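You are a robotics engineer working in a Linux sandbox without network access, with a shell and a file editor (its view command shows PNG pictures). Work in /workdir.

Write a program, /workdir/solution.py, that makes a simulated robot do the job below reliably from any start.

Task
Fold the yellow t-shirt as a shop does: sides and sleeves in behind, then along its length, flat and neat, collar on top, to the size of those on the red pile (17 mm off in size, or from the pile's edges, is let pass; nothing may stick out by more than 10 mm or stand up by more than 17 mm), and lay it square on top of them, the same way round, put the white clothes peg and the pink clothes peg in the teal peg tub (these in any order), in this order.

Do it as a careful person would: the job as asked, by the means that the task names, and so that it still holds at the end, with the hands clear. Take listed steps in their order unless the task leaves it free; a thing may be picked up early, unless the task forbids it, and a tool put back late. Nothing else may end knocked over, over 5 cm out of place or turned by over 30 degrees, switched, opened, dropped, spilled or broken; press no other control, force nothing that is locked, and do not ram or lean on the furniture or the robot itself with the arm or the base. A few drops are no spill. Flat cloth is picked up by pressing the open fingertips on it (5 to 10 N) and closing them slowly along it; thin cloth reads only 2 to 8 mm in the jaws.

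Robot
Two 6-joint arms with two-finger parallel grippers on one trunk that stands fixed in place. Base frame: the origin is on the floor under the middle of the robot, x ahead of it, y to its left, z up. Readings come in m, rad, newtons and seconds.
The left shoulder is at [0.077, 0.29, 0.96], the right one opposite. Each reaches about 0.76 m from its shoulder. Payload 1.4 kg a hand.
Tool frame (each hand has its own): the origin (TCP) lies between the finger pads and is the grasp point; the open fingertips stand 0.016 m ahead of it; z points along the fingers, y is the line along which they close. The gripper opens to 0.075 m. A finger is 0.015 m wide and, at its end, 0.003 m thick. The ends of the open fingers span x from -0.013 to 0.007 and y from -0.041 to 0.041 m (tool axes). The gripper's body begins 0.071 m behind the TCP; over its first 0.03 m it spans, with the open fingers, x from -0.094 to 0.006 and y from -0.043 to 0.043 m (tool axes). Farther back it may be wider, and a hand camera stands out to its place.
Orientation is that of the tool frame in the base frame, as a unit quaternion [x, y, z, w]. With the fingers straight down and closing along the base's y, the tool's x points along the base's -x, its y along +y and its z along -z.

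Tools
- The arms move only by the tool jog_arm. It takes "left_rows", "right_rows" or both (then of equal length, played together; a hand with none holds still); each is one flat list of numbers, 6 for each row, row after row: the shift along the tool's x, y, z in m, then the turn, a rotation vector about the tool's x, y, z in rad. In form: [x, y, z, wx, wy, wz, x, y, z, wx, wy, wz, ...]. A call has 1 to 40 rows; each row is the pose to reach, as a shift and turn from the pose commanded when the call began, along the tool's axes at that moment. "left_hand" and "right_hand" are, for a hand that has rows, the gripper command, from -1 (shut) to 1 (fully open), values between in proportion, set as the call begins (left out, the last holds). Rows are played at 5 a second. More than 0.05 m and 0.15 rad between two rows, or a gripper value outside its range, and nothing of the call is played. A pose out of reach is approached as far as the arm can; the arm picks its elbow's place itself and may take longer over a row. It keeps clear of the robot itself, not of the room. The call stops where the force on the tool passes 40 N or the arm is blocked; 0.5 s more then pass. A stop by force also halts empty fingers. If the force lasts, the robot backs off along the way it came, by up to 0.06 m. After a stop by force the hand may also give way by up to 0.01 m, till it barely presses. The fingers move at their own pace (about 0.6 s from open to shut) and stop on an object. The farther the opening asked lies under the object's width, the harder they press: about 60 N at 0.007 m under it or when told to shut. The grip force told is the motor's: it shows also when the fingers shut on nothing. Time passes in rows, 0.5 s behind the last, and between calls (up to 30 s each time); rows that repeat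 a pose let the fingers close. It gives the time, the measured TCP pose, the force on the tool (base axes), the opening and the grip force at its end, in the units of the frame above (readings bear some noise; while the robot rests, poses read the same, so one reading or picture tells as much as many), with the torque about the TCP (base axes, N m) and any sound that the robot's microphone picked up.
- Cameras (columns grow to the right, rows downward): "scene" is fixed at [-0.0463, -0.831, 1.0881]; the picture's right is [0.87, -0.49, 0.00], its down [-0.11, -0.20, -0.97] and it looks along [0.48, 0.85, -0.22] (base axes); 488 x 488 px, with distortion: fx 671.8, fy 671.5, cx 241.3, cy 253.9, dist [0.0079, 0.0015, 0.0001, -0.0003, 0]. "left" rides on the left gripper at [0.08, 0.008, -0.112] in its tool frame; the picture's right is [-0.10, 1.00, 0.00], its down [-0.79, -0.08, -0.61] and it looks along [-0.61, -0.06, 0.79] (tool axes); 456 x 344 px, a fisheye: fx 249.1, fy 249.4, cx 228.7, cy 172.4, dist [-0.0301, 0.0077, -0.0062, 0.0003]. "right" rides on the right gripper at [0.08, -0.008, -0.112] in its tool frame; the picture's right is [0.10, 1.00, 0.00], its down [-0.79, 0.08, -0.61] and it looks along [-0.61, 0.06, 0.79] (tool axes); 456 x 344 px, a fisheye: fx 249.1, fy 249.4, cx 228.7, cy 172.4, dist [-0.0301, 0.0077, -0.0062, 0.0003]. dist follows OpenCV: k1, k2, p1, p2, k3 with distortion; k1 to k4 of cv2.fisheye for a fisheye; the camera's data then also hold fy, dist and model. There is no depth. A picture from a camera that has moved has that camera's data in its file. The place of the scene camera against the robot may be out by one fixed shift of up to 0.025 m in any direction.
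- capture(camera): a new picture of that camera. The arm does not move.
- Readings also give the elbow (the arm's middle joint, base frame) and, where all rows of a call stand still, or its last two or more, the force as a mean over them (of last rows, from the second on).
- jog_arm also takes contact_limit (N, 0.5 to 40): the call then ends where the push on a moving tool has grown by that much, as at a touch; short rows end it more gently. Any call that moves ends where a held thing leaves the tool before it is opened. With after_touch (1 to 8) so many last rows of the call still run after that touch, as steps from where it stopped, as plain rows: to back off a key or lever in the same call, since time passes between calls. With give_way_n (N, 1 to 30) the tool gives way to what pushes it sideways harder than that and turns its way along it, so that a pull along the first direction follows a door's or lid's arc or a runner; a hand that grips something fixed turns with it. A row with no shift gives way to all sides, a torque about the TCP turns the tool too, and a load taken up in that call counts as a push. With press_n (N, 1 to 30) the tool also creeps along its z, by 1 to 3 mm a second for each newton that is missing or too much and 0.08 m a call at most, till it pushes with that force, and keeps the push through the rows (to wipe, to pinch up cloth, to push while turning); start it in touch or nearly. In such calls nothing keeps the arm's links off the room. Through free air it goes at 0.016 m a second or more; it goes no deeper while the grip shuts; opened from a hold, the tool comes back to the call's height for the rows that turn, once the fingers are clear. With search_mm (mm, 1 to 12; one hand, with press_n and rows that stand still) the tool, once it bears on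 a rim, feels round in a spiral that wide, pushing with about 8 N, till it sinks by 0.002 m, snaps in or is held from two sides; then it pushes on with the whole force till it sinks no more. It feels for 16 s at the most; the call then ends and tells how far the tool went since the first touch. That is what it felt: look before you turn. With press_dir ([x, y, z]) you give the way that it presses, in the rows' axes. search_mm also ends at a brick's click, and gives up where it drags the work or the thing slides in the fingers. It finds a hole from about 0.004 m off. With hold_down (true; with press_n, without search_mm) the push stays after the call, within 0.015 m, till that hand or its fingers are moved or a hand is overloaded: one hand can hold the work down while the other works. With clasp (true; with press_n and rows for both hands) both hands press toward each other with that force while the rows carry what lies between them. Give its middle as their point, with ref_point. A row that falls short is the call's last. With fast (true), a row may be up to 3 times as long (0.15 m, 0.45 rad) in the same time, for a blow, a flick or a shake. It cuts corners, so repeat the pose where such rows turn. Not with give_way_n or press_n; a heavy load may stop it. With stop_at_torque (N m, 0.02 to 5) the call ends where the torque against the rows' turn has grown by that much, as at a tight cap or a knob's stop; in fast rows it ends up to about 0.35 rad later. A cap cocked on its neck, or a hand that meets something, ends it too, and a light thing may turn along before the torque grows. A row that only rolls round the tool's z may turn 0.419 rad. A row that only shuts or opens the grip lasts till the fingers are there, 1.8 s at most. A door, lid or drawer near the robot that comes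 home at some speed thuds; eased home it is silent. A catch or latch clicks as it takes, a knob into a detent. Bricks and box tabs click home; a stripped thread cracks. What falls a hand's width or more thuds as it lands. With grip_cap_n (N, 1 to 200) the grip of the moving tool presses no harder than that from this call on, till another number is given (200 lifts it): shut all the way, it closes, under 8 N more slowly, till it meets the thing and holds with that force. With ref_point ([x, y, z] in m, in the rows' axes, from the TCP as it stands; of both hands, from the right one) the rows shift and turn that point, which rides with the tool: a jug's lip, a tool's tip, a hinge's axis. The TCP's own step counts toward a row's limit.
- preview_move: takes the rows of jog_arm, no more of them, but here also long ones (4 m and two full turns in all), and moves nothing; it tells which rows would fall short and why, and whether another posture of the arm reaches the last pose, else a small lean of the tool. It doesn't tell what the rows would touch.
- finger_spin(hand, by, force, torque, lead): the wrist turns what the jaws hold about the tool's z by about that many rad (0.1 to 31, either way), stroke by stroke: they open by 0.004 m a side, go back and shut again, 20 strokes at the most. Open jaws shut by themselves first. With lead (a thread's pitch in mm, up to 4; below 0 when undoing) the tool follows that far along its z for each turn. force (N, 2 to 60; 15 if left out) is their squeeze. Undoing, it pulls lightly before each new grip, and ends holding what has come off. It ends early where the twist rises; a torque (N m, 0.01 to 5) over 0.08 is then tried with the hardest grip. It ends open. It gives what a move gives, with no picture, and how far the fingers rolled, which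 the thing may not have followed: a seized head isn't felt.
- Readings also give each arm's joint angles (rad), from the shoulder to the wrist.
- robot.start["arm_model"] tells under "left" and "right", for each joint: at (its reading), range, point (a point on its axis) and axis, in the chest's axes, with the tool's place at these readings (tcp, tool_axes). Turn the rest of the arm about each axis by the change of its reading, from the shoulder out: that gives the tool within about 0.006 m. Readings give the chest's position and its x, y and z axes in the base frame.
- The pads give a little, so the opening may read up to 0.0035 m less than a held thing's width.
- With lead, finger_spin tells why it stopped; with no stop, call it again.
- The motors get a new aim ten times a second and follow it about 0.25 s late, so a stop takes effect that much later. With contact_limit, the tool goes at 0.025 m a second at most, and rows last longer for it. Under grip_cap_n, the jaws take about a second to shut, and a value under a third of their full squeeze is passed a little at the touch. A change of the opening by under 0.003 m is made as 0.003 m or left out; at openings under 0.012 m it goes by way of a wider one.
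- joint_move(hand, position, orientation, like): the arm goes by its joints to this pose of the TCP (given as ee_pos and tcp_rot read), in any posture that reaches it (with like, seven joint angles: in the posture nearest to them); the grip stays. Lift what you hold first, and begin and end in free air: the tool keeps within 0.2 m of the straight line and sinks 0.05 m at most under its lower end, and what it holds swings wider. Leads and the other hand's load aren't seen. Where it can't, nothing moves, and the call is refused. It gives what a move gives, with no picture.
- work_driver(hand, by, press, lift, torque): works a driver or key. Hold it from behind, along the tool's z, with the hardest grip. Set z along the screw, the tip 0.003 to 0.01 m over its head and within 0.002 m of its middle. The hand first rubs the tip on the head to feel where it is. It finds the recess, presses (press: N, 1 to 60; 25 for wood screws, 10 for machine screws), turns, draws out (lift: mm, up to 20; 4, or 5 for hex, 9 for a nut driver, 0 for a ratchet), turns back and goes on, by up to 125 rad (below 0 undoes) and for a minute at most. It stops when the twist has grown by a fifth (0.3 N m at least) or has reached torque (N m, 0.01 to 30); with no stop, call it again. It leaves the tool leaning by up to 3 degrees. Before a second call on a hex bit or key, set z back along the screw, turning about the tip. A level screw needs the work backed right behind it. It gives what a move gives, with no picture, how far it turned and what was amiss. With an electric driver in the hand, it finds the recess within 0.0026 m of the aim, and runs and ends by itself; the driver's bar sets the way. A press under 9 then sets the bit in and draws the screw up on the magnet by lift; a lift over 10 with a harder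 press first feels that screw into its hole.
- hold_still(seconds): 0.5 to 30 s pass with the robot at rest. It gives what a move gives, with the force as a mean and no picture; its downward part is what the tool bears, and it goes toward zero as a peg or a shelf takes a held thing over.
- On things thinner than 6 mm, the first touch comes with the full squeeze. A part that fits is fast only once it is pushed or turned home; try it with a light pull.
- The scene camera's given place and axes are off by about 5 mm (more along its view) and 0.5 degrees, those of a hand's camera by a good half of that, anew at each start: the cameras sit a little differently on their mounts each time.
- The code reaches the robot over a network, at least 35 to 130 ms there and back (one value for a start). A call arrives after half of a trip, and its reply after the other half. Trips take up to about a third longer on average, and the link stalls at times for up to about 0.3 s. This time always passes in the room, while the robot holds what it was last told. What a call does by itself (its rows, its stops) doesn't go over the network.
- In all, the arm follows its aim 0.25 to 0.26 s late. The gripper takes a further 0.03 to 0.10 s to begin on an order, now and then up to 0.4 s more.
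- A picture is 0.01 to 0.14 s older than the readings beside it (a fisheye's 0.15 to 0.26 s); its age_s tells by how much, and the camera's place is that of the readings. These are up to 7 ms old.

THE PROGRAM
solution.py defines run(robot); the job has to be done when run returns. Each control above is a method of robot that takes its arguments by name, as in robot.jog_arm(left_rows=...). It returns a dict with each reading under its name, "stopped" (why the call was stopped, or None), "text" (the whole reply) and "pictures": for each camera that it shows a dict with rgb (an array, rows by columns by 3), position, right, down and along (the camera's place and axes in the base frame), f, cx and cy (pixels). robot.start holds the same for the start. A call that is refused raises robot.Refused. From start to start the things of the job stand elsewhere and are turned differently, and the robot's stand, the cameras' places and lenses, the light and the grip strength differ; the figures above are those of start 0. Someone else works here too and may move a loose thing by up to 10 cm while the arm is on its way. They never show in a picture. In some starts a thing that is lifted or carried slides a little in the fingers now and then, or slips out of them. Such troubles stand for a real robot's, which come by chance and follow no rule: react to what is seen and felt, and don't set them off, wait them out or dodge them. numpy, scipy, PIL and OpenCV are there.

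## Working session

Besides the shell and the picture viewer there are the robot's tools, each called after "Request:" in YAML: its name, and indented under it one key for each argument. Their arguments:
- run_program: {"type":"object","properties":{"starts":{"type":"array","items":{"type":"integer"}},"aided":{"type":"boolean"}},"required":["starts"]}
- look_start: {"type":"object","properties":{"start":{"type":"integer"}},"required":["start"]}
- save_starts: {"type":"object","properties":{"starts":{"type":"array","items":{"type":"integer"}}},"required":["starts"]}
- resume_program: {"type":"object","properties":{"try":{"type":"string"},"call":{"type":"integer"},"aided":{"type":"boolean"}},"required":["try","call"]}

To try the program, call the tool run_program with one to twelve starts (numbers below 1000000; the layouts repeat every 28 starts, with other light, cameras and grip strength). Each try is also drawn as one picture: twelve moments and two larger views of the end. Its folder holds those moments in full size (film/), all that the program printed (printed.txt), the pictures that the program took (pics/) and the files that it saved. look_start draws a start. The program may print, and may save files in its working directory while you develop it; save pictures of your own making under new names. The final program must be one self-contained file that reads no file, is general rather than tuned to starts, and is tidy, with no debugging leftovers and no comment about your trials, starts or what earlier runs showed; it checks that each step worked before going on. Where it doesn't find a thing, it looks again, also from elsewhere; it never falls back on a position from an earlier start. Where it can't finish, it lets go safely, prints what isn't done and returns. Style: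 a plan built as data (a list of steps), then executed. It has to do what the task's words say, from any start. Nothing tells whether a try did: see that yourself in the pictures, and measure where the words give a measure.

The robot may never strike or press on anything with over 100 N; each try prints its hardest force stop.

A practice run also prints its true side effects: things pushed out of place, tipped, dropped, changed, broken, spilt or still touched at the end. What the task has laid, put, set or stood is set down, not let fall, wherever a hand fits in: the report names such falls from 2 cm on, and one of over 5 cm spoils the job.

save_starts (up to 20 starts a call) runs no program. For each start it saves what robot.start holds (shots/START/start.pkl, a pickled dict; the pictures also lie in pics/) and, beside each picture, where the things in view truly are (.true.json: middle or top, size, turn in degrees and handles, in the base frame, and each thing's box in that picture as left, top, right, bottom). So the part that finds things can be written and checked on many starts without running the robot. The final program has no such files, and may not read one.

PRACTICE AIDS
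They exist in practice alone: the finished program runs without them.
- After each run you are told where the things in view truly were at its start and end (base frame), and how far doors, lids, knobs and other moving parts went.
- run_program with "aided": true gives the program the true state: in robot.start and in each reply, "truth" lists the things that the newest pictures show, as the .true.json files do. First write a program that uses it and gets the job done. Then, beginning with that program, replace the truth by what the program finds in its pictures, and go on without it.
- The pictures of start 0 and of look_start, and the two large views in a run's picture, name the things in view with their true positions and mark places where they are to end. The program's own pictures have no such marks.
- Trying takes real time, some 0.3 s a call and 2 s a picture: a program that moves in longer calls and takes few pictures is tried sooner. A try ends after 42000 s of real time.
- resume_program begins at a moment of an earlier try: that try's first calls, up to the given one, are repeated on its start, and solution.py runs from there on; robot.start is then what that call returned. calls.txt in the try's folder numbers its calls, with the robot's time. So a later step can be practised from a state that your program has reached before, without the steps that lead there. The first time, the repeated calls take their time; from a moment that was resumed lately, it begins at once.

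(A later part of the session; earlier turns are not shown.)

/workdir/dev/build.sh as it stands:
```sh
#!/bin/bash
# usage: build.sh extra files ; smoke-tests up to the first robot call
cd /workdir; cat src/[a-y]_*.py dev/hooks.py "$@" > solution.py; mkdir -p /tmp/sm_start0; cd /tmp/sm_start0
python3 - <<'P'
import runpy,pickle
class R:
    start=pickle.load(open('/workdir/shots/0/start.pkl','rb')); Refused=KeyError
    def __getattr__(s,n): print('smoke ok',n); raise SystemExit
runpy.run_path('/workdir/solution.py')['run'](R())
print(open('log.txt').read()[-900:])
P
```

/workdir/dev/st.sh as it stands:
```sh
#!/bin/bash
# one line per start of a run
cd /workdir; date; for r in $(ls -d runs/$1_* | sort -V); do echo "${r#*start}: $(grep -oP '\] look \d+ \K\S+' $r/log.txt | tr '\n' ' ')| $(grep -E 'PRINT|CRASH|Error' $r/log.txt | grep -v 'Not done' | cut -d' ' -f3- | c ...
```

```bash
cd /workdir && cat src/e_planner.py src/g_scene.py
```

```text
# ---------------------------------------------------------------- planning the arms' postures

BALLS = np.array([0.02, 0.03, 0.03, 0.05, 0.038, 0.027, 0.016, 0.048, 0.046, 0.06, 0.048, 0.045, 0.05, 0.04, 0.04, 0.04])
TRANSIT_ROWS, HOVER_HEIGHTS, HOVER_ASIDE = 7, (0.085, 0.05, 0.025, 0.01), (0.06, 0.025, 0.0, 0.0)
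TOUCH_ROW = TRANSIT_ROWS + len(HOVER_HEIGHTS)
OPEN_ROW, HOLD_ROW = TOUCH_ROW + 1, TOUCH_ROW + 2


def bodies(base, q):
    """For many postures at once: the fingertips, the tool's y and z axes, and the centres of the arm's BALLS."""
    swing, lift, bend, tilt, yaw, roll = np.moveaxis(q[..., None], -2, 0)
    out = np.concatenate([np.cos(swing), np.sin(swing), 0 * swing], -1)
    side = out[..., [1, 0, 2]] * [-1, 1, 0]

    def ray(angle):
        return np.sin(angle) * out + np.cos(angle) * UP

    elbow = base + SHOULDER * out + UPPER_ARM * ray(lift)
    knuckle = elbow + FOREARM * ray(lift + bend + FOREARM_BEND)
    back, ahead, under = -ray(lift + bend), ray(lift + bend + tilt), ray(lift + bend + tilt + np.pi / 2)
    wrist = knuckle + WRIST * ahead
    across, z = np.cos(yaw) * side + np.sin(yaw) * ahead, np.cos(yaw) * ahead - np.sin(yaw) * side
    x, y = np.cos(roll) * under + np.sin(roll) * across, np.cos(roll) * across - np.sin(roll) * under
    tip = wrist + TIP[0] * x + TIP[2] * z
    roots = tip - 0.03 * x - 0.07 * z
    return tip, y, z, np.stack([
        tip - 0.008 * x - 0.035 * z, roots + 0.033 * y, roots - 0.033 * y, wrist + 0.082 * z, wrist + 0.04 * z,
        tip + 0.08 * x - 0.13 * z, tip + 0.035 * x - 0.13 * z, wrist, wrist - 0.045 * under, knuckle,
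        knuckle + 0.08 * back, knuckle + 0.16 * back, knuckle + 0.24 * back,
        *(base + share * (elbow - base) for share in (0.25, 0.5, 0.75))], -2)


class Block:
    """An upright box that the arms keep clear of."""

    def __init__(self, centre, turn, half, top):
        self.centre, self.turn, self.half, self.top = np.asarray(centre, float), turn, np.asarray(half, float), top

    def beyond(self, places):
        return abs((np.asarray(places)[..., :2] - self.centre) @ rot_z(self.turn)[:2, :2]) - self.half

    def gap(self, places):
        """Signed distance of places (x, y) or points (x, y, z)."""
        over = self.beyond(places)
        if np.shape(places)[-1] == 3:
            over = np.concatenate([over, places[..., 2:] - self.top], -1)
        return norm(np.maximum(over, 0)) + np.minimum(over.max(-1), 0)


TRUNK = [Block((0.0, 0.0), 0.0, (0.158, 0.445), 0.897), Block((0.0, 0.0), 0.0, (0.03, 0.03), 2.0)]


class Grasp:
    """How the open fingers take hold, and the `least` that they then hold.

    They touch down with `force`, `slide` on over the table, and shut while the hand moves on by `scoop`. To let go they
    open by `release`. The hand gives other things a `berth`.
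    """

    def __init__(self, opening, force, least, release, scoop=0.0, slide=0.0, berth=0.012):
        self.opening, self.force, self.least, self.release = opening, force, least, release
        self.scoop, self.slide, self.berth = scoop, slide, berth


class Way:
    """Where a hand's fingertips are to be row by row, the direction in which they close, and their lean that way.

    `twist`, `tilt` and `slack` say by how much the closing, the pointing and the place may comfortably be off.
    """

    def __init__(self, places, closing, twist, lean=0.0, tilt=0.8, slack=0.001):
        self.places = np.array(places, float)
        self.closing, self.twist, self.lean, self.tilt, self.slack = (np.broadcast_to(v, len(self.places)).astype(float)
                                                                      for v in (closing, twist, lean, tilt, slack))
        self.pointing = np.c_[(heading(self.closing) * np.sin(self.lean)).T, -np.cos(self.lean)]

    @classmethod
    def like(cls, places, tool, slack):
        """A way on which the hand keeps this orientation."""
        way = cls(places, angle_of(np.cross(UP, tool[:, 0]) if abs(tool[2, 1]) > 0.7 else tool[:, 1]), 0.2, 0.0, 0.3, slack)
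        way.pointing[:] = tool[:, 2]
        return way

    def with_approach(self, grasp, side):
        """The way with an approach before it that comes down from the arm's own `side`."""
        first, inward = np.r_[np.zeros(HOLD_ROW, int), :len(self.places)], heading(self.closing[0])
        way = Way(*(v[first] for v in (self.places, self.closing, self.twist, self.lean, self.tilt, self.slack)))
        way.places[:HOLD_ROW] -= grasp.scoop * np.r_[inward * np.cos(self.lean[0]), np.sin(self.lean[0])]
        way.places[:OPEN_ROW, :2] -= grasp.slide * inward
        way.places[:TOUCH_ROW, 2] += np.r_[[0.15] * TRANSIT_ROWS, HOVER_HEIGHTS]
        way.places[TRANSIT_ROWS:TOUCH_ROW, 1] += side * np.array(HOVER_ASIDE)
        way.slack[TRANSIT_ROWS:TOUCH_ROW] += 0.2 * np.array(HOVER_ASIDE)
        way.twist[:TRANSIT_ROWS] = way.tilt[:TRANSIT_ROWS] = way.slack[:TRANSIT_ROWS] = 9.0
        return way


class Course:
    """Joint tracks along the hands' ways that keep within the joints' ranges and clear of everything.

    With a `grasp`, they begin with the approach that it needs.
    """

    def __init__(self, ways, blocks, grasp=None):
        self.arms, self.blocks, self.grasp = list(ways), blocks, grasp
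        self.ways = [way.with_approach(grasp, arm.sign * (len(ways) - 1)) if grasp else way for arm, way in ways.items()]
        self.length, self.row = len(self.ways[0].places), HOLD_ROW if grasp else 0
        rows = np.arange(self.length)[:, None]
        self.transit = (rows < TRANSIT_ROWS) & bool(grasp)
        self.berth = np.r_[0.012, 0.012, [grasp.berth if grasp else 0.012] * 7] + 0.02 * self.transit
        self.level = (rows == TOUCH_ROW) & bool(grasp and not grasp.slide)
        self.start = np.concatenate([arm.aim + arm.joint_error(arm.aim) for arm in self.arms])
        self.idle = [bodies(arm.partner.base, arm.partner.aim)[3] for arm in self.arms]
        guesses = itertools.product(*(self.guesses(arm, way) for arm, way in zip(self.arms, self.ways)))
        rough = min((self.improve(np.hstack(guess), 7) for guess in guesses), key=lambda result: result[0])
        self.cost, q = self.improve(rough[1], 25)
        self.fault = abs(self.strains(q)[0]).max()
        self.sound = self.fault < 5
        self.tracks = {arm: np.array([row - arm.joint_error(row) for row in q[:, 6 * i:6 * i + 6]])
                       for i, arm in enumerate(self.arms)}

    def part(self, rows):
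        return {arm: np.array([np.interp(rows, np.arange(self.length), joint) for joint in track.T]).T
                for arm, track in self.tracks.items()}

    def guesses(self, arm, way):
        bearings = np.unwrap([arm.bearing(p) for p in way.places])
        rolls = np.unwrap(bearings + np.pi / 2 - way.closing, period=np.pi) * (way.twist.min() < 3)
        wanted = (rolls.max() + rolls.min()) / 2 if self.grasp else rolls[0] - arm.aim[5]
        rolls -= np.pi * np.round(wanted / np.pi)
        other = rolls - np.pi * np.sign(rolls.mean() + 1e-9)
        leans = np.clip((arm.distance(way.places) - 0.42) * 3, 0, 1.3) + 3 * np.maximum(way.places[:, 2] - 0.95, 0)
        options = [rolls] + [other] * bool(self.grasp and abs(other).max() < 2.4)
        if self.grasp and self.grasp.slide:
            bearings, leans, options = way.closing, way.lean, np.outer((-1, 1), np.full(self.length, np.pi / 2))
        if not self.grasp:
            yield np.tile(arm.aim, (self.length, 1))
        for option in options:
            q = np.array([inverse(arm.base, p, tool_frame(bearing, min(lean, 1.7), roll))
                          for p, bearing, lean, roll in zip(way.places, bearings, leans, np.clip(option, -1.9, 1.9))])
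            if self.grasp:
                q[:TRANSIT_ROWS] = np.linspace(arm.aim, q[0], TRANSIT_ROWS + 1)[1:]
            yield np.clip(q, JOINT_LOW + 0.1, JOINT_HIGH)

    def strains(self, q):
        """What must hold and what is only wished for, each scaled so that 1 is slight."""
        musts, wishes, balls = [], [], []
        for i, (arm, way) in enumerate(zip(self.arms, self.ways)):
            joints = q[..., 6 * i:6 * i + 6]
            read = joints - arm.error[:6]
            tip, y, z, centres = bodies(arm.base + arm.error[22:25], joints)
            balls.append(np.stack([centres, bodies(arm.base, read)[3]]))
            hand = balls[-1][..., 1:10, :]
            gaps = [block.gap(hand[0]) - self.berth for block in self.blocks] + [block.gap(hand[1]) - 0.032 for block in TRUNK]
            gaps = np.min(gaps + [hand[0][..., 2] - TABLE - 0.002, norm(hand[1] - arm.base) - 0.082], 0) - BALLS[1:10]
            musts += [(tip - way.places) / way.slack[:, None], np.minimum(gaps, 0) / 0.002,
                      np.maximum(TABLE + 0.1 - tip[..., 2:], 0) * self.transit / 0.005,
                      (read - np.clip(read, JOINT_LOW, JOINT_HIGH)) / 0.005, y[..., 2:] * self.level / 0.015,
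                      np.maximum(z[..., 2:] + 0.69, 0) * self.level / 0.01,
                      np.maximum(0.85 - read[..., 2:3], 0) * self.level / 0.06]
            astray = y[..., 0] * np.sin(way.closing) - y[..., 1] * np.cos(way.closing)
            wishes += [np.stack([astray, 0.7 * (y * way.pointing).sum(-1)], -1) / way.twist[:, None],
                       (z - way.pointing) / way.tilt[:, None], np.maximum(1.2 - read[..., 2:3], 0) / 0.35]
        one, other = (balls + self.idle)[:2]
        gaps = (norm(one[..., None, :] - other[..., None, :, :]) - BALLS - BALLS[:, None]).min((0, -1))
        musts.append(np.maximum(0.028 + 0.05 * self.transit - gaps, 0) / 0.002)
        wishes.append(np.maximum(0.06 - gaps, 0) / 0.03)
        return np.concatenate(musts, -1), np.concatenate(wishes, -1)

    def improve(self, q, rounds):
        """Damped Gauss-Newton on the strains and on the tracks' roughness."""
        count, width = q.shape
        stiffness, damping = 0.2**-2, 30.0

        def cost_of(track):
            steps = np.diff(track, axis=0, prepend=self.start[None])
            return sum((part**2).sum() for part in self.strains(track)) + stiffness * (steps**2).sum()

        cost = cost_of(q)
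        for _ in range(rounds):
            strain = np.concatenate(self.strains(q + 1e-5 * np.eye(width + 1, width, -1)[:, None]), -1)
            change = ((strain[1:] - strain[0]) * 1e5).transpose(1, 0, 2)
            steps = np.diff(q, axis=0, prepend=self.start[None], append=q[-1:])
            slope = (change @ strain[0][..., None])[..., 0] - stiffness * np.diff(steps, axis=0)
            squares, bands = change @ change.transpose(0, 2, 1), np.zeros((width + 1, count, width))
            for k in range(width):
                bands[k, :, :width - k] = np.diagonal(squares, k, 1, 2)
            bands[width] = -stiffness
            diagonal = bands[0] + stiffness * np.r_[[2] * (count - 1), 1][:, None]
            for _ in range(6):
                bands[0] = diagonal + damping
                trial = q - solveh_banded(bands.reshape(width + 1, -1), slope.ravel(), lower=True).reshape(q.shape)
                gain = cost - cost_of(trial)
                damping *= 0.4 if gain > 0 else 8
                if gain > 0:
                    q, cost = trial, cost - gain
                    break
            if gain < 0.02:
                break
        return cost, q


# ---------------------------------------------------------------- the things on the table

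PEGS = ("white peg", "pink peg")
SIZES = {"white peg": (0.07, 0.021, 0.016), "pink peg": (0.07, 0.021, 0.016), "tub": (0.11, 0.075, 0.04)}
FOLDED, PILE_HEIGHT = np.array([0.189, 0.229]), 0.042


def long_axis(outline):
    m = cv2.moments(np.float32(outline) * 1000)
    return np.arctan2(2 * m["mu11"], m["mu20"] - m["mu02"]) / 2


def shared_outline(views, grid, height, colour):
    """The outline, at this height, of what has the colour in every view that sees it."""
    mask, seen = True, False
    for view in views:
        image, quality = rectify(view, grid, height)
        mask, seen = mask & (colour(Colours(image)) | (quality <= 0)), seen | (quality > 0)
    mask = ndimage.binary_opening(mask & seen, iterations=2)
    if mask.sum() * grid.cell**2 < 0.002:
        raise Trouble("a thing is not where it was seen before")
    return Outline(mask, grid)


class Scene:
    """Where the things lie, and where the table is free."""

    def __init__(self, rig):
        self.rig, self.survey = rig, Survey(rig)
        self.things = {}
        self.pile = self.shirt = None
        self.shirt_views = []

    def explore(self):
        self.survey.run()
        self.map_table()
        self.find_pile()
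        for name in SIZES:
            self.locate(name)

    def map_table(self):
        """Finds the shirt, and beyond it where the table's other things begin."""
        grid = Grid((0.45, 0.25), 0.75, 0.01)
        places = grid.all_places()[self.survey.margin(grid.all_places()) > 0.03]
        counts = np.zeros((len(places), 3))
        for view in self.survey.views:
            colours = Colours(view.image())
            masks = np.dstack([view.clear(), colours.table, colours.shirt]) & view.clear()[..., None]
            at = np.clip(view.pixels(on_plane(places, 0.0)), 0, [455, 343]).astype(int)
            counts += masks[at[:, 1], at[:, 0]]
        seen, bare, yellow = counts.T
        shirt = (yellow > 0.5 * seen) & (yellow > 3)
        if not shirt.any():
            raise Trouble("the yellow shirt is not in sight")
        table = Frame(np.median(places[shirt], axis=0), self.survey.table[0])
        self.shirt = disc(table.origin, 0.17)
        along = table.local(places)[:, 1]
        taken = np.sort(np.r_[along[(bare < 0.3 * seen) & (along > 0.3) & (places[:, 0] > 0.22)], [0.7] * 9])
        self.things["others"] = Block(table(0.0, taken[8] + 0.49), table.turn, (1.0, 0.5), TABLE + 0.3)
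        for arm, columns in self.rig.outlooks.items():
            clear = (self.things["others"].gap(bodies(arm.base, columns[0])[3]) - BALLS).min(1) > 0.02
            self.rig.outlooks[arm] = [column[clear] for column in columns]

    def find_pile(self):
        place = self.survey.places["pile"]
        for arm in self.rig.by_distance(place):
            views = self.rig.look_round(arm, disc(place, 0.17), 3)
            outline = shared_outline(views, Grid(place, 0.2, 0.001), 0.025, lambda colours: colours.things["pile"])
            collar = outline.find(COLLAR)[0]
            if outline.agreement(COLLAR, collar, 0.003) > 0.75:
                self.pile = Frame(Packet(outline, collar.turn).frame.origin, collar.turn)
                self.things["pile"] = Block(self.pile.origin, collar.turn, FOLDED / 2, TABLE + PILE_HEIGHT)
                return
        raise Trouble("the collar of the red pile is not to be seen")

    def sightings(self, name, place):
        for radius in (0.07, 0.3):
            for arm in self.rig.by_distance(place):
                for view in self.rig.look_round(arm, disc(place, radius), 3):
                    outline = find_landmarks(view, Colours(view.image()), 0.6).get(name)
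                    if outline is not None and self.on_table(centroid(outline)):
                        yield outline

    def locate(self, name):
        """Looks for a peg or the tub, first where it last was, till it is seen from close by."""
        for _ in range(4):
            last = self.survey.places[name]
            outline = next(self.sightings(name, last), None)
            if outline is None:
                break
            place = self.survey.places[name] = centroid(outline)
            if norm(place - last) < 0.03:
                size = np.array(SIZES[name])
                self.things[name] = Block(place, long_axis(outline), size[:2] / 2, TABLE + size[2])
                return self.things[name]
        raise Trouble(f"the {name} is not to be seen")

    def on_table(self, places):
        return (self.survey.margin(places) > -0.02) & (self.things["others"].gap(places) > -0.02)

    def level(self, places):
        """The height of what lies under all of these places, or None at the pile's edge."""
        gaps = self.things["pile"].gap(np.array(places))
        return 0.0 if gaps.min() > 0.012 else PILE_HEIGHT if gaps.max() < -0.012 else None

    def blocks(self, *but):
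        return [block for name, block in self.things.items() if name not in but]

    def gap(self, places, *but):
        return np.min([block.gap(places) for block in self.blocks(*but) + TRUNK[:1]], 0)

    def room(self, places, *but):
        """How far these places are from the table's edges, the robot and the things."""
        return np.minimum(self.survey.margin(places), self.gap(places, *but))

    def spots(self, step, turns):
        """Frames all over the table."""
        places = Grid((0.45, 0.1), 0.65, step).all_places().reshape(-1, 2)
        places = places[self.on_table(places)]
        return Frame(np.repeat(places, len(turns), 0), np.tile(turns, len(places)))
```

```bash
cd /workdir && bash dev/build.sh dev/spyon.py dev/spyshirt.py && timeout 500 python3 dev/dry.py 3 8 2>&1 | tail -5; cp -r src old/src047
```

```text
smoke ok joint_move
  File "<string>", line 2065, in new
  File "<string>", line 2113, in _look
KeyError: 'corners'
```

```bash
cd /workdir && grep -h truth runs/046_start112/log.txt | head -3 | cut -c1-200; cat dev/dry.py | head -40
```

```text
[1436|428|c284]   truth [[-330, -225], [-319, -27], [-524, -49], [-509, -221], [-518, -96], [-412, -125]]
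[1535|450|c300]   truth [[-327, -211], [-363, -31], [-532, -52], [-507, -223], [-524, -99], [-424, -123]]
[1705|460|c304]   truth [[37, 29], [-107, 174], [-222, 43], [-101, -80], [-118, 133], [-87, 43]]
# whole solution.py (with hooks) against a fake robot with ideal cloth: python3 dev/dry.py layout [tail]
import os,sys,pickle
N=int(sys.argv[1]); os.makedirs('/tmp/dry_start%d'%N,exist_ok=True); os.chdir('/tmp/dry_start%d'%N)
exec(open('/workdir/solution.py').read())
class R:
  def capture(camera): return dict(pictures={camera:dict(rgb=np.zeros((4,4,3)))})
  start=pickle.load(open('/workdir/shots/0/start.pkl','rb')); Refused=KeyError
def keep_scene(sc): pass
def play(s,tracks,jaws=None,push=0.,settle=0):
    for a,t in tracks.items(): a.aim=a.read=a.command=np.array(t[-1]); a.in_step=True; a.width=.0065; s.commands(a,t,np.broadcast_to(push,len(t)))
    return True
Rig.grip=lambda s,j,*a: [setattr(x,'width',0) for x in j]
Rig.play=play; Rig.allows=lambda s,t: True
HALF=[(0,0),(.159,0),(.159,.258),*CUFF,(.21,.343),(.173,.373),SHOULDER_END]+HALF_COLLAR; FULL=np.array(HALF+mirrored(HALF)); W={}
def explore(sc):
    load_scene(sc,N); W.update(P=cv2.convexHull(np.float32(disc(sc.shirt.mean(0),.1)))[:,0],up=None,sc=sc); [sc.things.pop(p,0) for p in PEGS]
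    for a in sc.rig.arms: a.aim=a.rest_joints()
    SPY.truth={'yellow t-shirt':dict(own_corners=[[0,0,0]]*2+[[.4,.2,0]]*2,neck=[0,0,0],centre=[0,0,0],top_z=.75),'folded red t-shirt':dict(centre=[0,0,0],yaw=0)}
Scene.explore=explore
def clear_away(s,n): pass
Pegs.clear_away=Pegs.put_in_tub=clear_away; Scene.find_pile=lambda s: None
def snap(rig,arm):
    v=View(arm,None); g=Grid((.5,.2),.6,.001); im=np.zeros((g.size,g.size,3),np.uint8); im[:]=(70,90,125); cv2.fillPoly(im,[g.pixels(W['P']).round().astype(np.int32)],(180,140,30))
    if W['up'] is not None: cv2.circle(im,tuple(g.pixels(W['up']).astype(int)),25,(170,50,30),-1)
    v.rgb=g.sample(im,v.ground(np.stack(np.meshgrid(np.arange(456),np.arange(344)),-1),W.get('h',.005))); v.rgb[300:,170:290]=60; return v
Rig.snap=snap
watch(Lay,'ways',lambda s,r,g,f,*a: W.update(lay=s,f=f))
def laid(hands,r,course,*a):
    f,lay,w=W['f'],W['lay'],course.ways; n=NOTE[0]; RECT=np.array([(-.094,-.115),(.094,-.115),(.094,.115),(-.094,.115)]); mid=np.mean([x.places[-1,:2] for x in w],0)
    if n in('any','end'): W.update(P=f(lay.rim.widened(.01)))
    elif n=='ends':
        g=Frame((0,0),f.turn+np.pi-.9); g=Frame(f(0,.5)-g(.159,0),g.turn); W.update(P=g(FULL[1:-4]))
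    elif n=='side': W.update(P=f(FULL.clip(-1,[.15,1])),up=f(0,.283))
    elif n=='first_side': W.update(P=f(FULL.clip(-1,[.097,1])),up=None)
    elif n=='second_side': pass
    elif n=='second_sleeve': W.update(P=f(FULL.clip([-.09,-1],[.097,1])))
    else:
        g=Frame(mid+.075*f.up,f.turn+np.pi) if n=='its_length' else W['sc'].pile if n=='the_pile' else Frame(Frame(mid,w[0].closing[-1]-np.pi)(-.082,.015),w[0].closing[-1]-np.pi)
        W.update(P=g(RECT),up=g(0,-.04),h=.015+.042*(n=='the_pile'))
watch(Hands,'set_down',laid)
```

Request:
run_program:
  starts: [140,141,143,144,146,147,148,149,150,151,153,142]
  aided: true

```text
start 140: the program ran to its end; ended at 698 s after 429 calls; force stops 0; side effects: none; picture: runs/047_start140/film.png
truly, at the start (base frame, m): yellow t-shirt middle [0.548, 0.274, 0.766], its own corners (two of the hem, then the upper outer ends) [[0.567, 0.274, 0.741], [0.516, 0.317, 0.741], [0.483, 0.343, 0.745], [0.635, 0.227, 0.741]], the middle of its top edge [0.51, 0.382, 0.741], 24% lying open; white clothes peg middle [0.462, 0.08, 0.748], turned -107.0 degrees; teal peg tub top [0.381, -0.233, 0.744], turned -80.0 degrees; pink clothes peg middle [0.395, -0.083, 0.748], turned -4.0 degrees; teal peg tub middle [0.381, -0.233, 0.76], turned -80.0 degrees; folded red t-shirt middle [0.592, -0.113, 0.771], turned -83.0 degrees; folded red t-shirt middle [0.592, -0.105, 0.75], turned -86.0 degrees
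truly, at the end (base frame, m): yellow t-shirt middle [0.472, 0.174, 0.757], its own corners (two of the hem, then the upper outer ends) [[0.569, 0.27, 0.742], [0.587, 0.294, 0.758], [0.414, 0.03, 0.741], [0.443, 0.298, 0.742]], the middle of its top edge [0.363, 0.062, 0.742], 40% lying open; white clothes peg middle [0.619, -0.273, 0.748], turned 152.0 degrees; teal peg tub top [0.381, -0.233, 0.744], turned -80.0 degrees; pink clothes peg middle [0.517, -0.282, 0.748], turned 33.0 degrees; folded red t-shirt middle [0.592, -0.113, 0.771], turned -83.0 degrees; folded red t-shirt middle [0.592, -0.105, 0.75], turned -86.0 degrees; teal peg tub middle [0.381, -0.233, 0.76], turned -80.0 degrees
truly, parts that move: top dark chest of drawers dark drawer slides from 0 (shut) to 313 (open) mm: 0 at the start, 0 to 0 on the way, 0 at the end

start 141: the program ran to its end; ended at 584 s after 371 calls; force stops 0; side effects: none; picture: runs/047_start141/film.png
truly, at the start (base frame, m): yellow t-shirt middle [0.54, 0.334, 0.766], its own corners (two of the hem, then the upper outer ends) [[0.558, 0.327, 0.741], [0.524, 0.385, 0.741], [0.503, 0.421, 0.745], [0.606, 0.26, 0.741]], the middle of its top edge [0.541, 0.449, 0.741], 24% lying open; white clothes peg middle [0.339, 0.044, 0.748], turned 112.0 degrees; teal peg tub top [0.342, -0.218, 0.744], turned -83.0 degrees; pink clothes peg middle [0.394, -0.064, 0.748], turned 43.0 degrees; teal peg tub middle [0.342, -0.218, 0.76], turned -83.0 degrees; folded red t-shirt middle [0.611, -0.091, 0.771], turned -105.0 degrees; folded red t-shirt middle [0.609, -0.088, 0.75], turned -108.0 degrees
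truly, at the end (base frame, m): yellow t-shirt middle [0.534, 0.29, 0.75], its own corners (two of the hem, then the upper outer ends) [[0.611, 0.065, 0.745], [0.431, 0.115, 0.742], [0.428, 0.437, 0.746], [0.503, 0.344, 0.761]], the middle of its top edge [0.579, 0.496, 0.763], 57% lying open; white clothes peg middle [0.463, -0.235, 0.748], turned 146.0 degrees; teal peg tub top [0.329, -0.25, 0.744], turned -89.0 degrees; pink clothes peg middle [0.538, -0.235, 0.748], turned -53.0 degrees; folded red t-shirt middle [0.604, -0.106, 0.771], turned -121.0 degrees; folded red t-shirt middle [0.609, -0.089, 0.75], turned -108.0 degrees; teal peg tub middle [0.329, -0.25, 0.76], turned -89.0 degrees
truly, parts that move: top dark chest of drawers dark drawer slides from 0 (shut) to 313 (open) mm: 0 at the start, 0 to 0 on the way, 0 at the end

start 143: the program ran to its end; ended at 852 s after 519 calls; force stops 0; side effects: none; picture: runs/047_start143/film.png
truly, at the start (base frame, m): yellow t-shirt middle [0.596, 0.038, 0.766], its own corners (two of the hem, then the upper outer ends) [[0.612, 0.028, 0.741], [0.588, 0.091, 0.741], [0.572, 0.13, 0.745], [0.649, -0.045, 0.741]], the middle of its top edge [0.614, 0.151, 0.741], 24% lying open; white clothes peg middle [0.333, -0.132, 0.748], turned 33.0 degrees; teal peg tub top [0.374, -0.352, 0.744], turned -104.0 degrees; pink clothes peg middle [0.379, -0.244, 0.748], turned 145.0 degrees; teal peg tub middle [0.374, -0.352, 0.76], turned -104.0 degrees; folded red t-shirt middle [0.599, -0.29, 0.771], turned -81.0 degrees; folded red t-shirt middle [0.598, -0.281, 0.75], turned -84.0 degrees
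truly, at the end (base frame, m): yellow t-shirt middle [0.59, -0.293, 0.795], its own corners (two of the hem, then the upper outer ends) [[0.694, -0.26, 0.787], [0.682, -0.293, 0.79], [0.598, -0.278, 0.787], [0.628, -0.338, 0.799]], the middle of its top edge [0.692, -0.259, 0.799], 27% lying open; white clothes peg middle [0.382, -0.359, 0.752], turned -104.0 degrees; teal peg tub top [0.375, -0.352, 0.744], turned -104.0 degrees; pink clothes peg middle [0.363, -0.346, 0.752], turned -96.0 degrees; brass oil cup middle [0.37, 0.575, 0.758], turned 180.0 degrees; teal peg tub middle [0.375, -0.352, 0.76], turned -104.0 degrees; brass oil cup middle [0.37, 0.647, 0.758], turned 180.0 degrees
truly, parts that move: top dark chest of drawers dark drawer slides from 0 (shut) to 313 (open) mm: 0 at the start, 0 to 0 on the way, 0 at the end

start 144: the program ran to its end; ended at 626 s after 398 calls; force stops 0; side effects: none; picture: runs/047_start144/film.png
truly, at the start (base frame, m): yellow t-shirt middle [0.471, 0.214, 0.766], its own corners (two of the hem, then the upper outer ends) [[0.49, 0.211, 0.741], [0.446, 0.262, 0.741], [0.418, 0.293, 0.745], [0.549, 0.154, 0.741]], the middle of its top edge [0.45, 0.328, 0.741], 24% lying open; white clothes peg middle [0.412, 0.062, 0.748], turned -171.0 degrees; teal peg tub top [0.358, -0.208, 0.744], turned -90.0 degrees; pink clothes peg middle [0.349, -0.091, 0.748], turned -65.0 degrees; teal peg tub middle [0.358, -0.208, 0.76], turned -90.0 degrees; folded red t-shirt middle [0.608, -0.126, 0.771], turned -90.0 degrees; folded red t-shirt middle [0.606, -0.123, 0.75], turned -93.0 degrees
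truly, at the end (base frame, m): yellow t-shirt middle [0.325, 0.282, 0.765], its own corners (two of the hem, then the upper outer ends) [[0.3, 0.156, 0.742], [0.337, 0.348, 0.747], [0.339, 0.277, 0.775], [0.355, 0.35, 0.775]], the middle of its top edge [0.321, 0.348, 0.742], 19% lying open; white clothes peg middle [0.446, -0.244, 0.748], turned 157.0 degrees; teal peg tub top [0.358, -0.208, 0.744], turned -90.0 degrees; pink clothes peg middle [0.441, -0.177, 0.748], turned -53.0 degrees; teal peg tub middle [0.358, -0.208, 0.76], turned -90.0 degrees; folded red t-shirt middle [0.601, -0.133, 0.771], turned -97.0 degrees; folded red t-shirt middle [0.605, -0.124, 0.75], turned -93.0 degrees
truly, parts that move: top dark chest of drawers dark drawer slides from 0 (shut) to 313 (open) mm: 0 at the start, 0 to 0 on the way, 0 at the end

start 146: the program ran to its end; ended at 611 s after 391 calls; force stops 0; side effects: none; picture: runs/047_start146/film.png
truly, at the start (base frame, m): yellow t-shirt middle [0.684, 0.153, 0.766], its own corners (two of the hem, then the upper outer ends) [[0.701, 0.146, 0.741], [0.67, 0.205, 0.741], [0.649, 0.242, 0.745], [0.746, 0.077, 0.741]], the middle of its top edge [0.688, 0.268, 0.741], 24% lying open; white clothes peg middle [0.435, -0.135, 0.748], turned -66.0 degrees; teal peg tub top [0.437, -0.352, 0.744], turned -99.0 degrees; pink clothes peg middle [0.424, -0.228, 0.748], turned 3.0 degrees; teal peg tub middle [0.437, -0.352, 0.76], turned -99.0 degrees; folded red t-shirt middle [0.695, -0.279, 0.771], turned -102.0 degrees; folded red t-shirt middle [0.693, -0.278, 0.75], turned -105.0 degrees
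truly, at the end (base frame, m): yellow t-shirt middle [0.507, -0.153, 0.76], its own corners (two of the hem, then the upper outer ends) [[0.454, -0.047, 0.75], [0.481, -0.19, 0.748], [0.492, -0.188, 0.78], [0.491, 0.032, 0.741]], the middle of its top edge [0.564, -0.125, 0.742], 30% lying open; white clothes peg middle [0.528, -0.396, 0.748], turned -58.0 degrees; teal peg tub top [0.437, -0.352, 0.744], turned -99.0 degrees; pink clothes peg middle [0.598, -0.405, 0.748], turned -45.0 degrees; folded red t-shirt middle [0.672, -0.292, 0.771], turned -132.0 degrees; folded red t-shirt middle [0.689, -0.274, 0.75], turned -108.0 degrees; teal peg tub middle [0.437, -0.352, 0.76], turned -99.0 degrees
truly, parts that move: top dark chest of drawers dark drawer slides from 0 (shut) to 313 (open) mm: 0 at the start, 0 to 0 on the way, 0 at the end

start 147: the program ran to its end; ended at 518 s after 359 calls; force stops 0; side effects: none; picture: runs/047_start147/film.png
truly, at the start (base frame, m): yellow t-shirt middle [0.452, 0.19, 0.766], its own corners (two of the hem, then the upper outer ends) [[0.468, 0.18, 0.741], [0.448, 0.244, 0.741], [0.436, 0.284, 0.745], [0.499, 0.104, 0.741]], the middle of its top edge [0.479, 0.302, 0.741], 24% lying open; white clothes peg middle [0.316, -0.075, 0.748], turned -134.0 degrees; teal peg tub top [0.362, -0.295, 0.744], turned -178.0 degrees; pink clothes peg middle [0.343, -0.173, 0.748], turned -145.0 degrees; teal peg tub middle [0.362, -0.295, 0.76], turned -178.0 degrees; folded red t-shirt middle [0.583, -0.134, 0.771], turned -107.0 degrees; folded red t-shirt middle [0.582, -0.13, 0.75], turned -109.0 degrees
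truly, at the end (base frame, m): yellow t-shirt middle [0.582, -0.14, 0.795], its own corners (two of the hem, then the upper outer ends) [[0.655, -0.161, 0.788], [0.635, -0.195, 0.79], [0.564, -0.132, 0.787], [0.639, -0.19, 0.797]], the middle of its top edge [0.693, -0.169, 0.783], 28% lying open; white clothes peg middle [0.352, -0.313, 0.752], turned -179.0 degrees; teal peg tub top [0.362, -0.297, 0.744], turned -178.0 degrees; pink clothes peg middle [0.35, -0.288, 0.752], turned -179.0 degrees; teal peg tub middle [0.362, -0.297, 0.76], turned -178.0 degrees

start 148: the program ran to its end; ended at 713 s after 421 calls; force stops 0; side effects: none; picture: runs/047_start148/film.png
truly, at the start (base frame, m): yellow t-shirt middle [0.507, 0.295, 0.766], its own corners (two of the hem, then the upper outer ends) [[0.521, 0.283, 0.741], [0.511, 0.349, 0.741], [0.504, 0.39, 0.745], [0.541, 0.203, 0.741]], the middle of its top edge [0.549, 0.402, 0.741], 24% lying open; white clothes peg middle [0.318, 0.006, 0.748], turned -90.0 degrees; teal peg tub top [0.337, -0.217, 0.744], turned -102.0 degrees; pink clothes peg middle [0.44, 0.005, 0.748], turned -2.0 degrees; teal peg tub middle [0.337, -0.217, 0.76], turned -102.0 degrees
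truly, at the end (base frame, m): yellow t-shirt middle [0.491, 0.219, 0.749], its own corners (two of the hem, then the upper outer ends) [[0.569, 0.413, 0.749], [0.489, 0.409, 0.744], [0.426, 0.082, 0.753], [0.675, 0.147, 0.748]], the middle of its top edge [0.444, 0.053, 0.742], 69% lying open; white clothes peg middle [0.411, -0.254, 0.748], turned 146.0 degrees; teal peg tub top [0.337, -0.217, 0.744], turned -102.0 degrees; pink clothes peg middle [0.399, -0.14, 0.748], turned -67.0 degrees
truly, parts that move: top dark chest of drawers dark drawer slides from 0 (shut) to 313 (open) mm: 0 at the start, 0 to 0 on the way, 0 at the end

start 149: the program ran to its end; ended at 634 s after 362 calls; force stops 0; side effects: none; picture: runs/047_start149/film.png
truly, at the start (base frame, m): yellow t-shirt middle [0.552, 0.088, 0.766], its own corners (two of the hem, then the upper outer ends) [[0.565, 0.075, 0.741], [0.556, 0.141, 0.741], [0.549, 0.183, 0.745], [0.585, -0.005, 0.741]], the middle of its top edge [0.595, 0.195, 0.741], 24% lying open; white clothes peg middle [0.383, -0.105, 0.748], turned 130.0 degrees; teal peg tub top [0.412, -0.34, 0.744], turned -101.0 degrees; pink clothes peg middle [0.362, -0.227, 0.748], turned 34.0 degrees; teal peg tub middle [0.412, -0.34, 0.76], turned -101.0 degrees; folded red t-shirt middle [0.614, -0.169, 0.771], turned -86.0 degrees; folded red t-shirt middle [0.615, -0.164, 0.75], turned -89.0 degrees
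truly, at the end (base frame, m): yellow t-shirt middle [0.575, 0.225, 0.747], its own corners (two of the hem, then the upper outer ends) [[0.668, -0.015, 0.76], [0.468, 0.178, 0.754], [0.665, 0.439, 0.758], [0.407, 0.094, 0.743]], the middle of its top edge [0.472, 0.346, 0.742], 63% lying open; white clothes peg middle [0.568, -0.361, 0.748], turned 32.0 degrees; teal peg tub top [0.412, -0.34, 0.744], turned -101.0 degrees; pink clothes peg middle [0.362, -0.227, 0.748], turned 34.0 degrees; teal peg tub middle [0.412, -0.34, 0.76], turned -101.0 degrees; folded red t-shirt middle [0.614, -0.169, 0.771], turned -86.0 degrees; folded red t-shirt middle [0.615, -0.164, 0.75], turned -89.0 degrees
truly, parts that move: top dark chest of drawers dark drawer slides from 0 (shut) to 313 (open) mm: 0 at the start, 0 to 0 on the way, 0 at the end

start 150: the program ran to its end; ended at 578 s after 380 calls; force stops 0; side effects: none; picture: runs/047_start150/film.png
truly, at the start (base frame, m): yellow t-shirt middle [0.532, 0.137, 0.766], its own corners (two of the hem, then the upper outer ends) [[0.55, 0.131, 0.741], [0.514, 0.187, 0.741], [0.491, 0.223, 0.745], [0.6, 0.065, 0.741]], the middle of its top edge [0.528, 0.252, 0.741], 24% lying open; white clothes peg middle [0.404, -0.076, 0.748], turned 179.0 degrees; teal peg tub top [0.277, -0.319, 0.744], turned -89.0 degrees; pink clothes peg middle [0.276, -0.098, 0.748], turned -15.0 degrees; teal peg tub middle [0.277, -0.319, 0.76], turned -89.0 degrees; folded red t-shirt middle [0.52, -0.238, 0.771], turned -77.0 degrees; folded red t-shirt middle [0.519, -0.229, 0.75], turned -80.0 degrees
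truly, at the end (base frame, m): yellow t-shirt middle [0.502, -0.248, 0.797], its own corners (two of the hem, then the upper outer ends) [[0.554, -0.175, 0.787], [0.577, -0.259, 0.792], [0.498, -0.25, 0.79], [0.57, -0.275, 0.801]], the middle of its top edge [0.594, -0.217, 0.784], 27% lying open; white clothes peg middle [0.264, -0.325, 0.752], turned 88.0 degrees; teal peg tub top [0.276, -0.319, 0.744], turned -89.0 degrees; pink clothes peg middle [0.68, -0.335, 0.749], turned 4.0 degrees; teal peg tub middle [0.276, -0.319, 0.76], turned -89.0 degrees
truly, parts that move: top dark chest of drawers dark drawer slides from 0 (shut) to 313 (open) mm: 0 at the start, 0 to 0 on the way, 0 at the end

start 151: the program ran to its end; ended at 761 s after 499 calls; force stops 0; side effects: none; picture: runs/047_start151/film.png
truly, at the start (base frame, m): yellow t-shirt middle [0.405, 0.173, 0.766], its own corners (two of the hem, then the upper outer ends) [[0.424, 0.173, 0.741], [0.371, 0.213, 0.741], [0.336, 0.238, 0.745], [0.495, 0.13, 0.741]], the middle of its top edge [0.36, 0.278, 0.741], 24% lying open; white clothes peg middle [0.467, -0.072, 0.748], turned -18.0 degrees; teal peg tub top [0.61, -0.262, 0.744], turned -37.0 degrees; pink clothes peg middle [0.514, -0.182, 0.748], turned 21.0 degrees; folded red t-shirt middle [0.669, 0.063, 0.771], turned -31.0 degrees; folded red t-shirt middle [0.662, 0.069, 0.75], turned -33.0 degrees
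truly, at the end (base frame, m): yellow t-shirt middle [0.392, 0.174, 0.764], its own corners (two of the hem, then the upper outer ends) [[0.393, 0.228, 0.742], [0.425, 0.256, 0.742], [0.442, 0.236, 0.77], [0.329, 0.242, 0.743]], the middle of its top edge [0.325, 0.192, 0.829], 30% lying open; white clothes peg middle [0.638, -0.139, 0.748], turned 11.0 degrees; teal peg tub top [0.61, -0.262, 0.744], turned -37.0 degrees; pink clothes peg middle [0.514, -0.182, 0.748], turned 21.0 degrees; folded red t-shirt middle [0.663, 0.067, 0.75], turned -34.0 degrees; folded red t-shirt middle [0.676, 0.051, 0.771], turned -33.0 degrees

start 153: the program ran to its end; ended at 722 s after 432 calls; force stops 0; side effects: none; picture: runs/047_start153/film.png
truly, at the start (base frame, m): yellow t-shirt middle [0.449, 0.173, 0.766], its own corners (two of the hem, then the upper outer ends) [[0.468, 0.175, 0.741], [0.412, 0.211, 0.741], [0.375, 0.232, 0.745], [0.542, 0.138, 0.741]], the middle of its top edge [0.396, 0.275, 0.741], 24% lying open; white clothes peg middle [0.468, -0.018, 0.748], turned -16.0 degrees; teal peg tub top [0.654, -0.249, 0.744], turned -44.0 degrees; pink clothes peg middle [0.536, -0.129, 0.748], turned -173.0 degrees; teal peg tub middle [0.654, -0.249, 0.76], turned -44.0 degrees
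truly, at the end (base frame, m): yellow t-shirt middle [0.393, 0.31, 0.746], its own corners (two of the hem, then the upper outer ends) [[0.551, 0.499, 0.742], [0.356, 0.536, 0.746], [0.381, 0.197, 0.752], [0.568, 0.165, 0.746]], the middle of its top edge [0.312, 0.131, 0.742], 74% lying open; white clothes peg middle [0.622, -0.156, 0.748], turned -10.0 degrees; teal peg tub top [0.654, -0.249, 0.744], turned -44.0 degrees; pink clothes peg middle [0.56, -0.194, 0.748], turned 173.0 degrees; folded red t-shirt middle [0.725, -0.016, 0.771], turned -32.0 degrees; folded red t-shirt middle [0.718, -0.01, 0.75], turned -35.0 degrees

start 142: the program ran to its end; ended at 689 s after 435 calls; force stops 0; side effects: none; picture: runs/047_start142/film.png
truly, at the start (base frame, m): yellow t-shirt middle [0.373, 0.488, 0.766], its own corners (two of the hem, then the upper outer ends) [[0.387, 0.5, 0.741], [0.321, 0.497, 0.741], [0.279, 0.494, 0.745], [0.469, 0.513, 0.741]], the middle of its top edge [0.271, 0.54, 0.741], 24% lying open; white clothes peg middle [0.396, 0.236, 0.748], turned -72.0 degrees; teal peg tub top [0.566, -0.006, 0.744], turned -62.0 degrees; pink clothes peg middle [0.519, 0.107, 0.748], turned -178.0 degrees
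truly, at the end (base frame, m): yellow t-shirt middle [0.346, 0.266, 0.76], its own corners (two of the hem, then the upper outer ends) [[0.301, 0.385, 0.742], [0.371, 0.434, 0.742], [0.345, 0.197, 0.763], [0.393, 0.259, 0.763]], the middle of its top edge [0.375, 0.276, 0.743], 27% lying open; white clothes peg middle [0.477, 0.036, 0.748], turned -86.0 degrees; teal peg tub top [0.566, -0.006, 0.744], turned -62.0 degrees; pink clothes peg middle [0.538, 0.083, 0.748], turned -124.0 degrees; teal peg tub middle [0.566, -0.006, 0.76], turned -62.0 degrees; folded red t-shirt middle [0.705, 0.198, 0.771], turned -58.0 degrees; folded red t-shirt middle [0.706, 0.215, 0.75], turned -51.0 degrees
```

```bash
cd /workdir && bash dev/st.sh 047; grep -H -E 'RESULT|MOVED' runs/047_*/log.txt | cut -c10-170
```

```text
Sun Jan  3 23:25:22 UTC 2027
140: the_shirt end end ends side side first_side second_sleeve second_sleeve its_length its_length the_shirt side hem side side end | fold it along its length: the fingers did not get hold of the shirt;fold it along its length: the fingers did not get hold of the shirt;fold it along its length: the fingers did not get hold of the shirt;wall; stops 0 [2415|697|c429]
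141: the_shirt end ends hem side side first_side second_sleeve second_sleeve its_length the_pile the_pile the_pile the_pile the_pile middle end | lay it on the pile: the folded shirt does not lie square on the pile;wall; stops 0 [2326|584|c371]
142: the_shirt end ends hem side end end ends side end ends side first_side second_sleeve second_sleeve its_length the_pile the_pile the_pile the_pile | lay it on the pile: the folded shirt is not of the pile's size;wall; stops 2 [2718|689|c435]
143: the_shirt end end ends end ends end ends end ends end ends side side first_side second_sleeve second_sleeve its_length its_length the_pile the_pile the_pile the_pile the_pile | fold it along its length: the fingers did not get hold of the shirt;Done.; stops 0 [3005|852|c519]
144: the_shirt end ends hem side side first_side second_sleeve second_sleeve side first_side second_sleeve second_sleeve its_length the_pile the_pile the_pile the_pile the_pile | fold in the second sleeve: the second side is not folded neatly;lay it on the pile: the folded shirt does not lie square on the pile;wall; stops 0 [2441|626|c398]
146: the_shirt end ends side end ends hem side side first_side second_side second_sleeve second_sleeve its_length the_pile the_pile the_pile the_pile the_pile | fold in the second side: the fingers did not get hold of the shirt;lay it on the pile: the folded shirt does not lie square on the pile;wall; stops 0 [2469|611|c391]
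147: the_shirt end ends hem side side first_side second_sleeve second_sleeve its_length the_pile the_pile the_pile the_pile the_pile | Done.; stops 0 [1791|518|c359]
148: the_shirt end ends hem side side first_side second_sleeve second_sleeve its_length its_length the_shirt side first_side side first_side hem | fold it along its length: the fingers did not get hold of the shirt;fold it along its length: the fingers did not get hold of the shirt;fold it along its length: the fingers did not get hold of the shirt;fold in the first side: the shirt does not lie flat and face down;fold in the first side: the shirt does not lie flat and face down;wall; stops 0 [2329|713|c421]
149: the_shirt end end ends end ends end ends end ends ends end ends end | wall; stops 0 [2304|634|c362]
150: the_shirt end ends hem side side first_side side first_side second_sleeve second_sleeve its_length the_pile the_pile the_pile the_pile the_pile | fold in the first side: the shirt does not lie flat and face down;put the pink peg in the tub: the pink peg is out of reach; stops 0 [2051|578|c380]
151: the_shirt end ends hem side end ends side side first_side second_sleeve second_sleeve its_length its_length the_shirt side first_side second_sleeve second_sleeve its_length the_pile the_pile the_pile the_pile the_pile | fold it along its length: the fingers did not get hold of the shirt;fold it along its length: the fingers did not get hold of the shirt;fold it along its length: the shirt slipped out of the fingers;lay it on the pile: the folded shirt does not lie square on the pile;wall; stops 6 [2997|760|c499]
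153: the_shirt end ends side first_side side first_side side first_side end ends side side first_side second_sleeve second_sleeve side first_side | fold in the first side: the first side is not folded neatly;fold in the first side: the shirt does not lie flat and face down;fold in the first side: the shirt does not lie flat and face down;fold in the second sleeve: the second side is not folded neatly;fold in the first side: the first side is not folded neatly;wall; stops 0 [2532|722|c432]
start141/log.txt:[1578|456|c295]    MOVED folded red t-shirt [0.611, -0.091, 0.771] [0.604, -0.106, 0.771]
start141/log.txt:[1806|490|c322]   RESULT [183, 212] [14, -1] -0.018 over r,c,l,f [22, -8, -12, -5]
start141/log.txt:[1997|502|c328]    MOVED teal peg tub [0.342, -0.218, 0.76] [0.336, -0.235, 0.76]
start141/log.txt:[2013|511|c329]    MOVED teal peg tub [0.336, -0.235, 0.76] [0.329, -0.25, 0.76]
start142/log.txt:[2370|628|c396]    MOVED folded red t-shirt [0.707, 0.22, 0.771] [0.708, 0.21, 0.771]
start142/log.txt:[2424|638|c400]    MOVED folded red t-shirt [0.708, 0.21, 0.771] [0.706, 0.2, 0.771]
start143/log.txt:[2909|796|c476]   RESULT [189, 217] [-2, 2] 0.026 over r,c,l,f [0, -4, 10, -7]
start144/log.txt:[1974|560|c358]    MOVED folded red t-shirt [0.608, -0.126, 0.771] [0.601, -0.133, 0.771]
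start144/log.txt:[2210|594|c382]   RESULT [199, 220] [14, -2] 0.034 over r,c,l,f [22, 2, 7, -1]
start146/log.txt:[2083|553|c350]    MOVED folded red t-shirt [0.695, -0.279, 0.771] [0.667, -0.297, 0.771]
start146/log.txt:[2271|580|c375]   RESULT [189, 205] [25, 26] -0.135 over r,c,l,f [33, 19, -14, -26]
start146/log.txt:[2297|588|c378]    MOVED folded red t-shirt [0.666, -0.297, 0.771] [0.668, -0.301, 0.789]
start146/log.txt:[2427|592|c381]    MOVED folded red t-shirt [0.669, -0.298, 0.785] [0.669, -0.292, 0.771]
start147/log.txt:[1512|435|c290]    MOVED folded red t-shirt [0.583, -0.134, 0.771] [0.578, -0.147, 0.771]
start147/log.txt:[1749|468|c316]   RESULT [185, 214] [5, 2] -0.036 over r,c,l,f [4, -5, -1, -1]
start150/log.txt:[2008|541|c350]   RESULT [195, 218] [0, -8] 0.018 over r,c,l,f [8, -10, 4, 3]
start151/log.txt:[2722|704|c460]    MOVED folded red t-shirt [0.669, 0.063, 0.771] [0.675, 0.051, 0.771]
start151/log.txt:[2832|725|c481]   RESULT [212, 210] [1, -5] -0.01 over r,c,l,f [27, -9, 13, 0]
```

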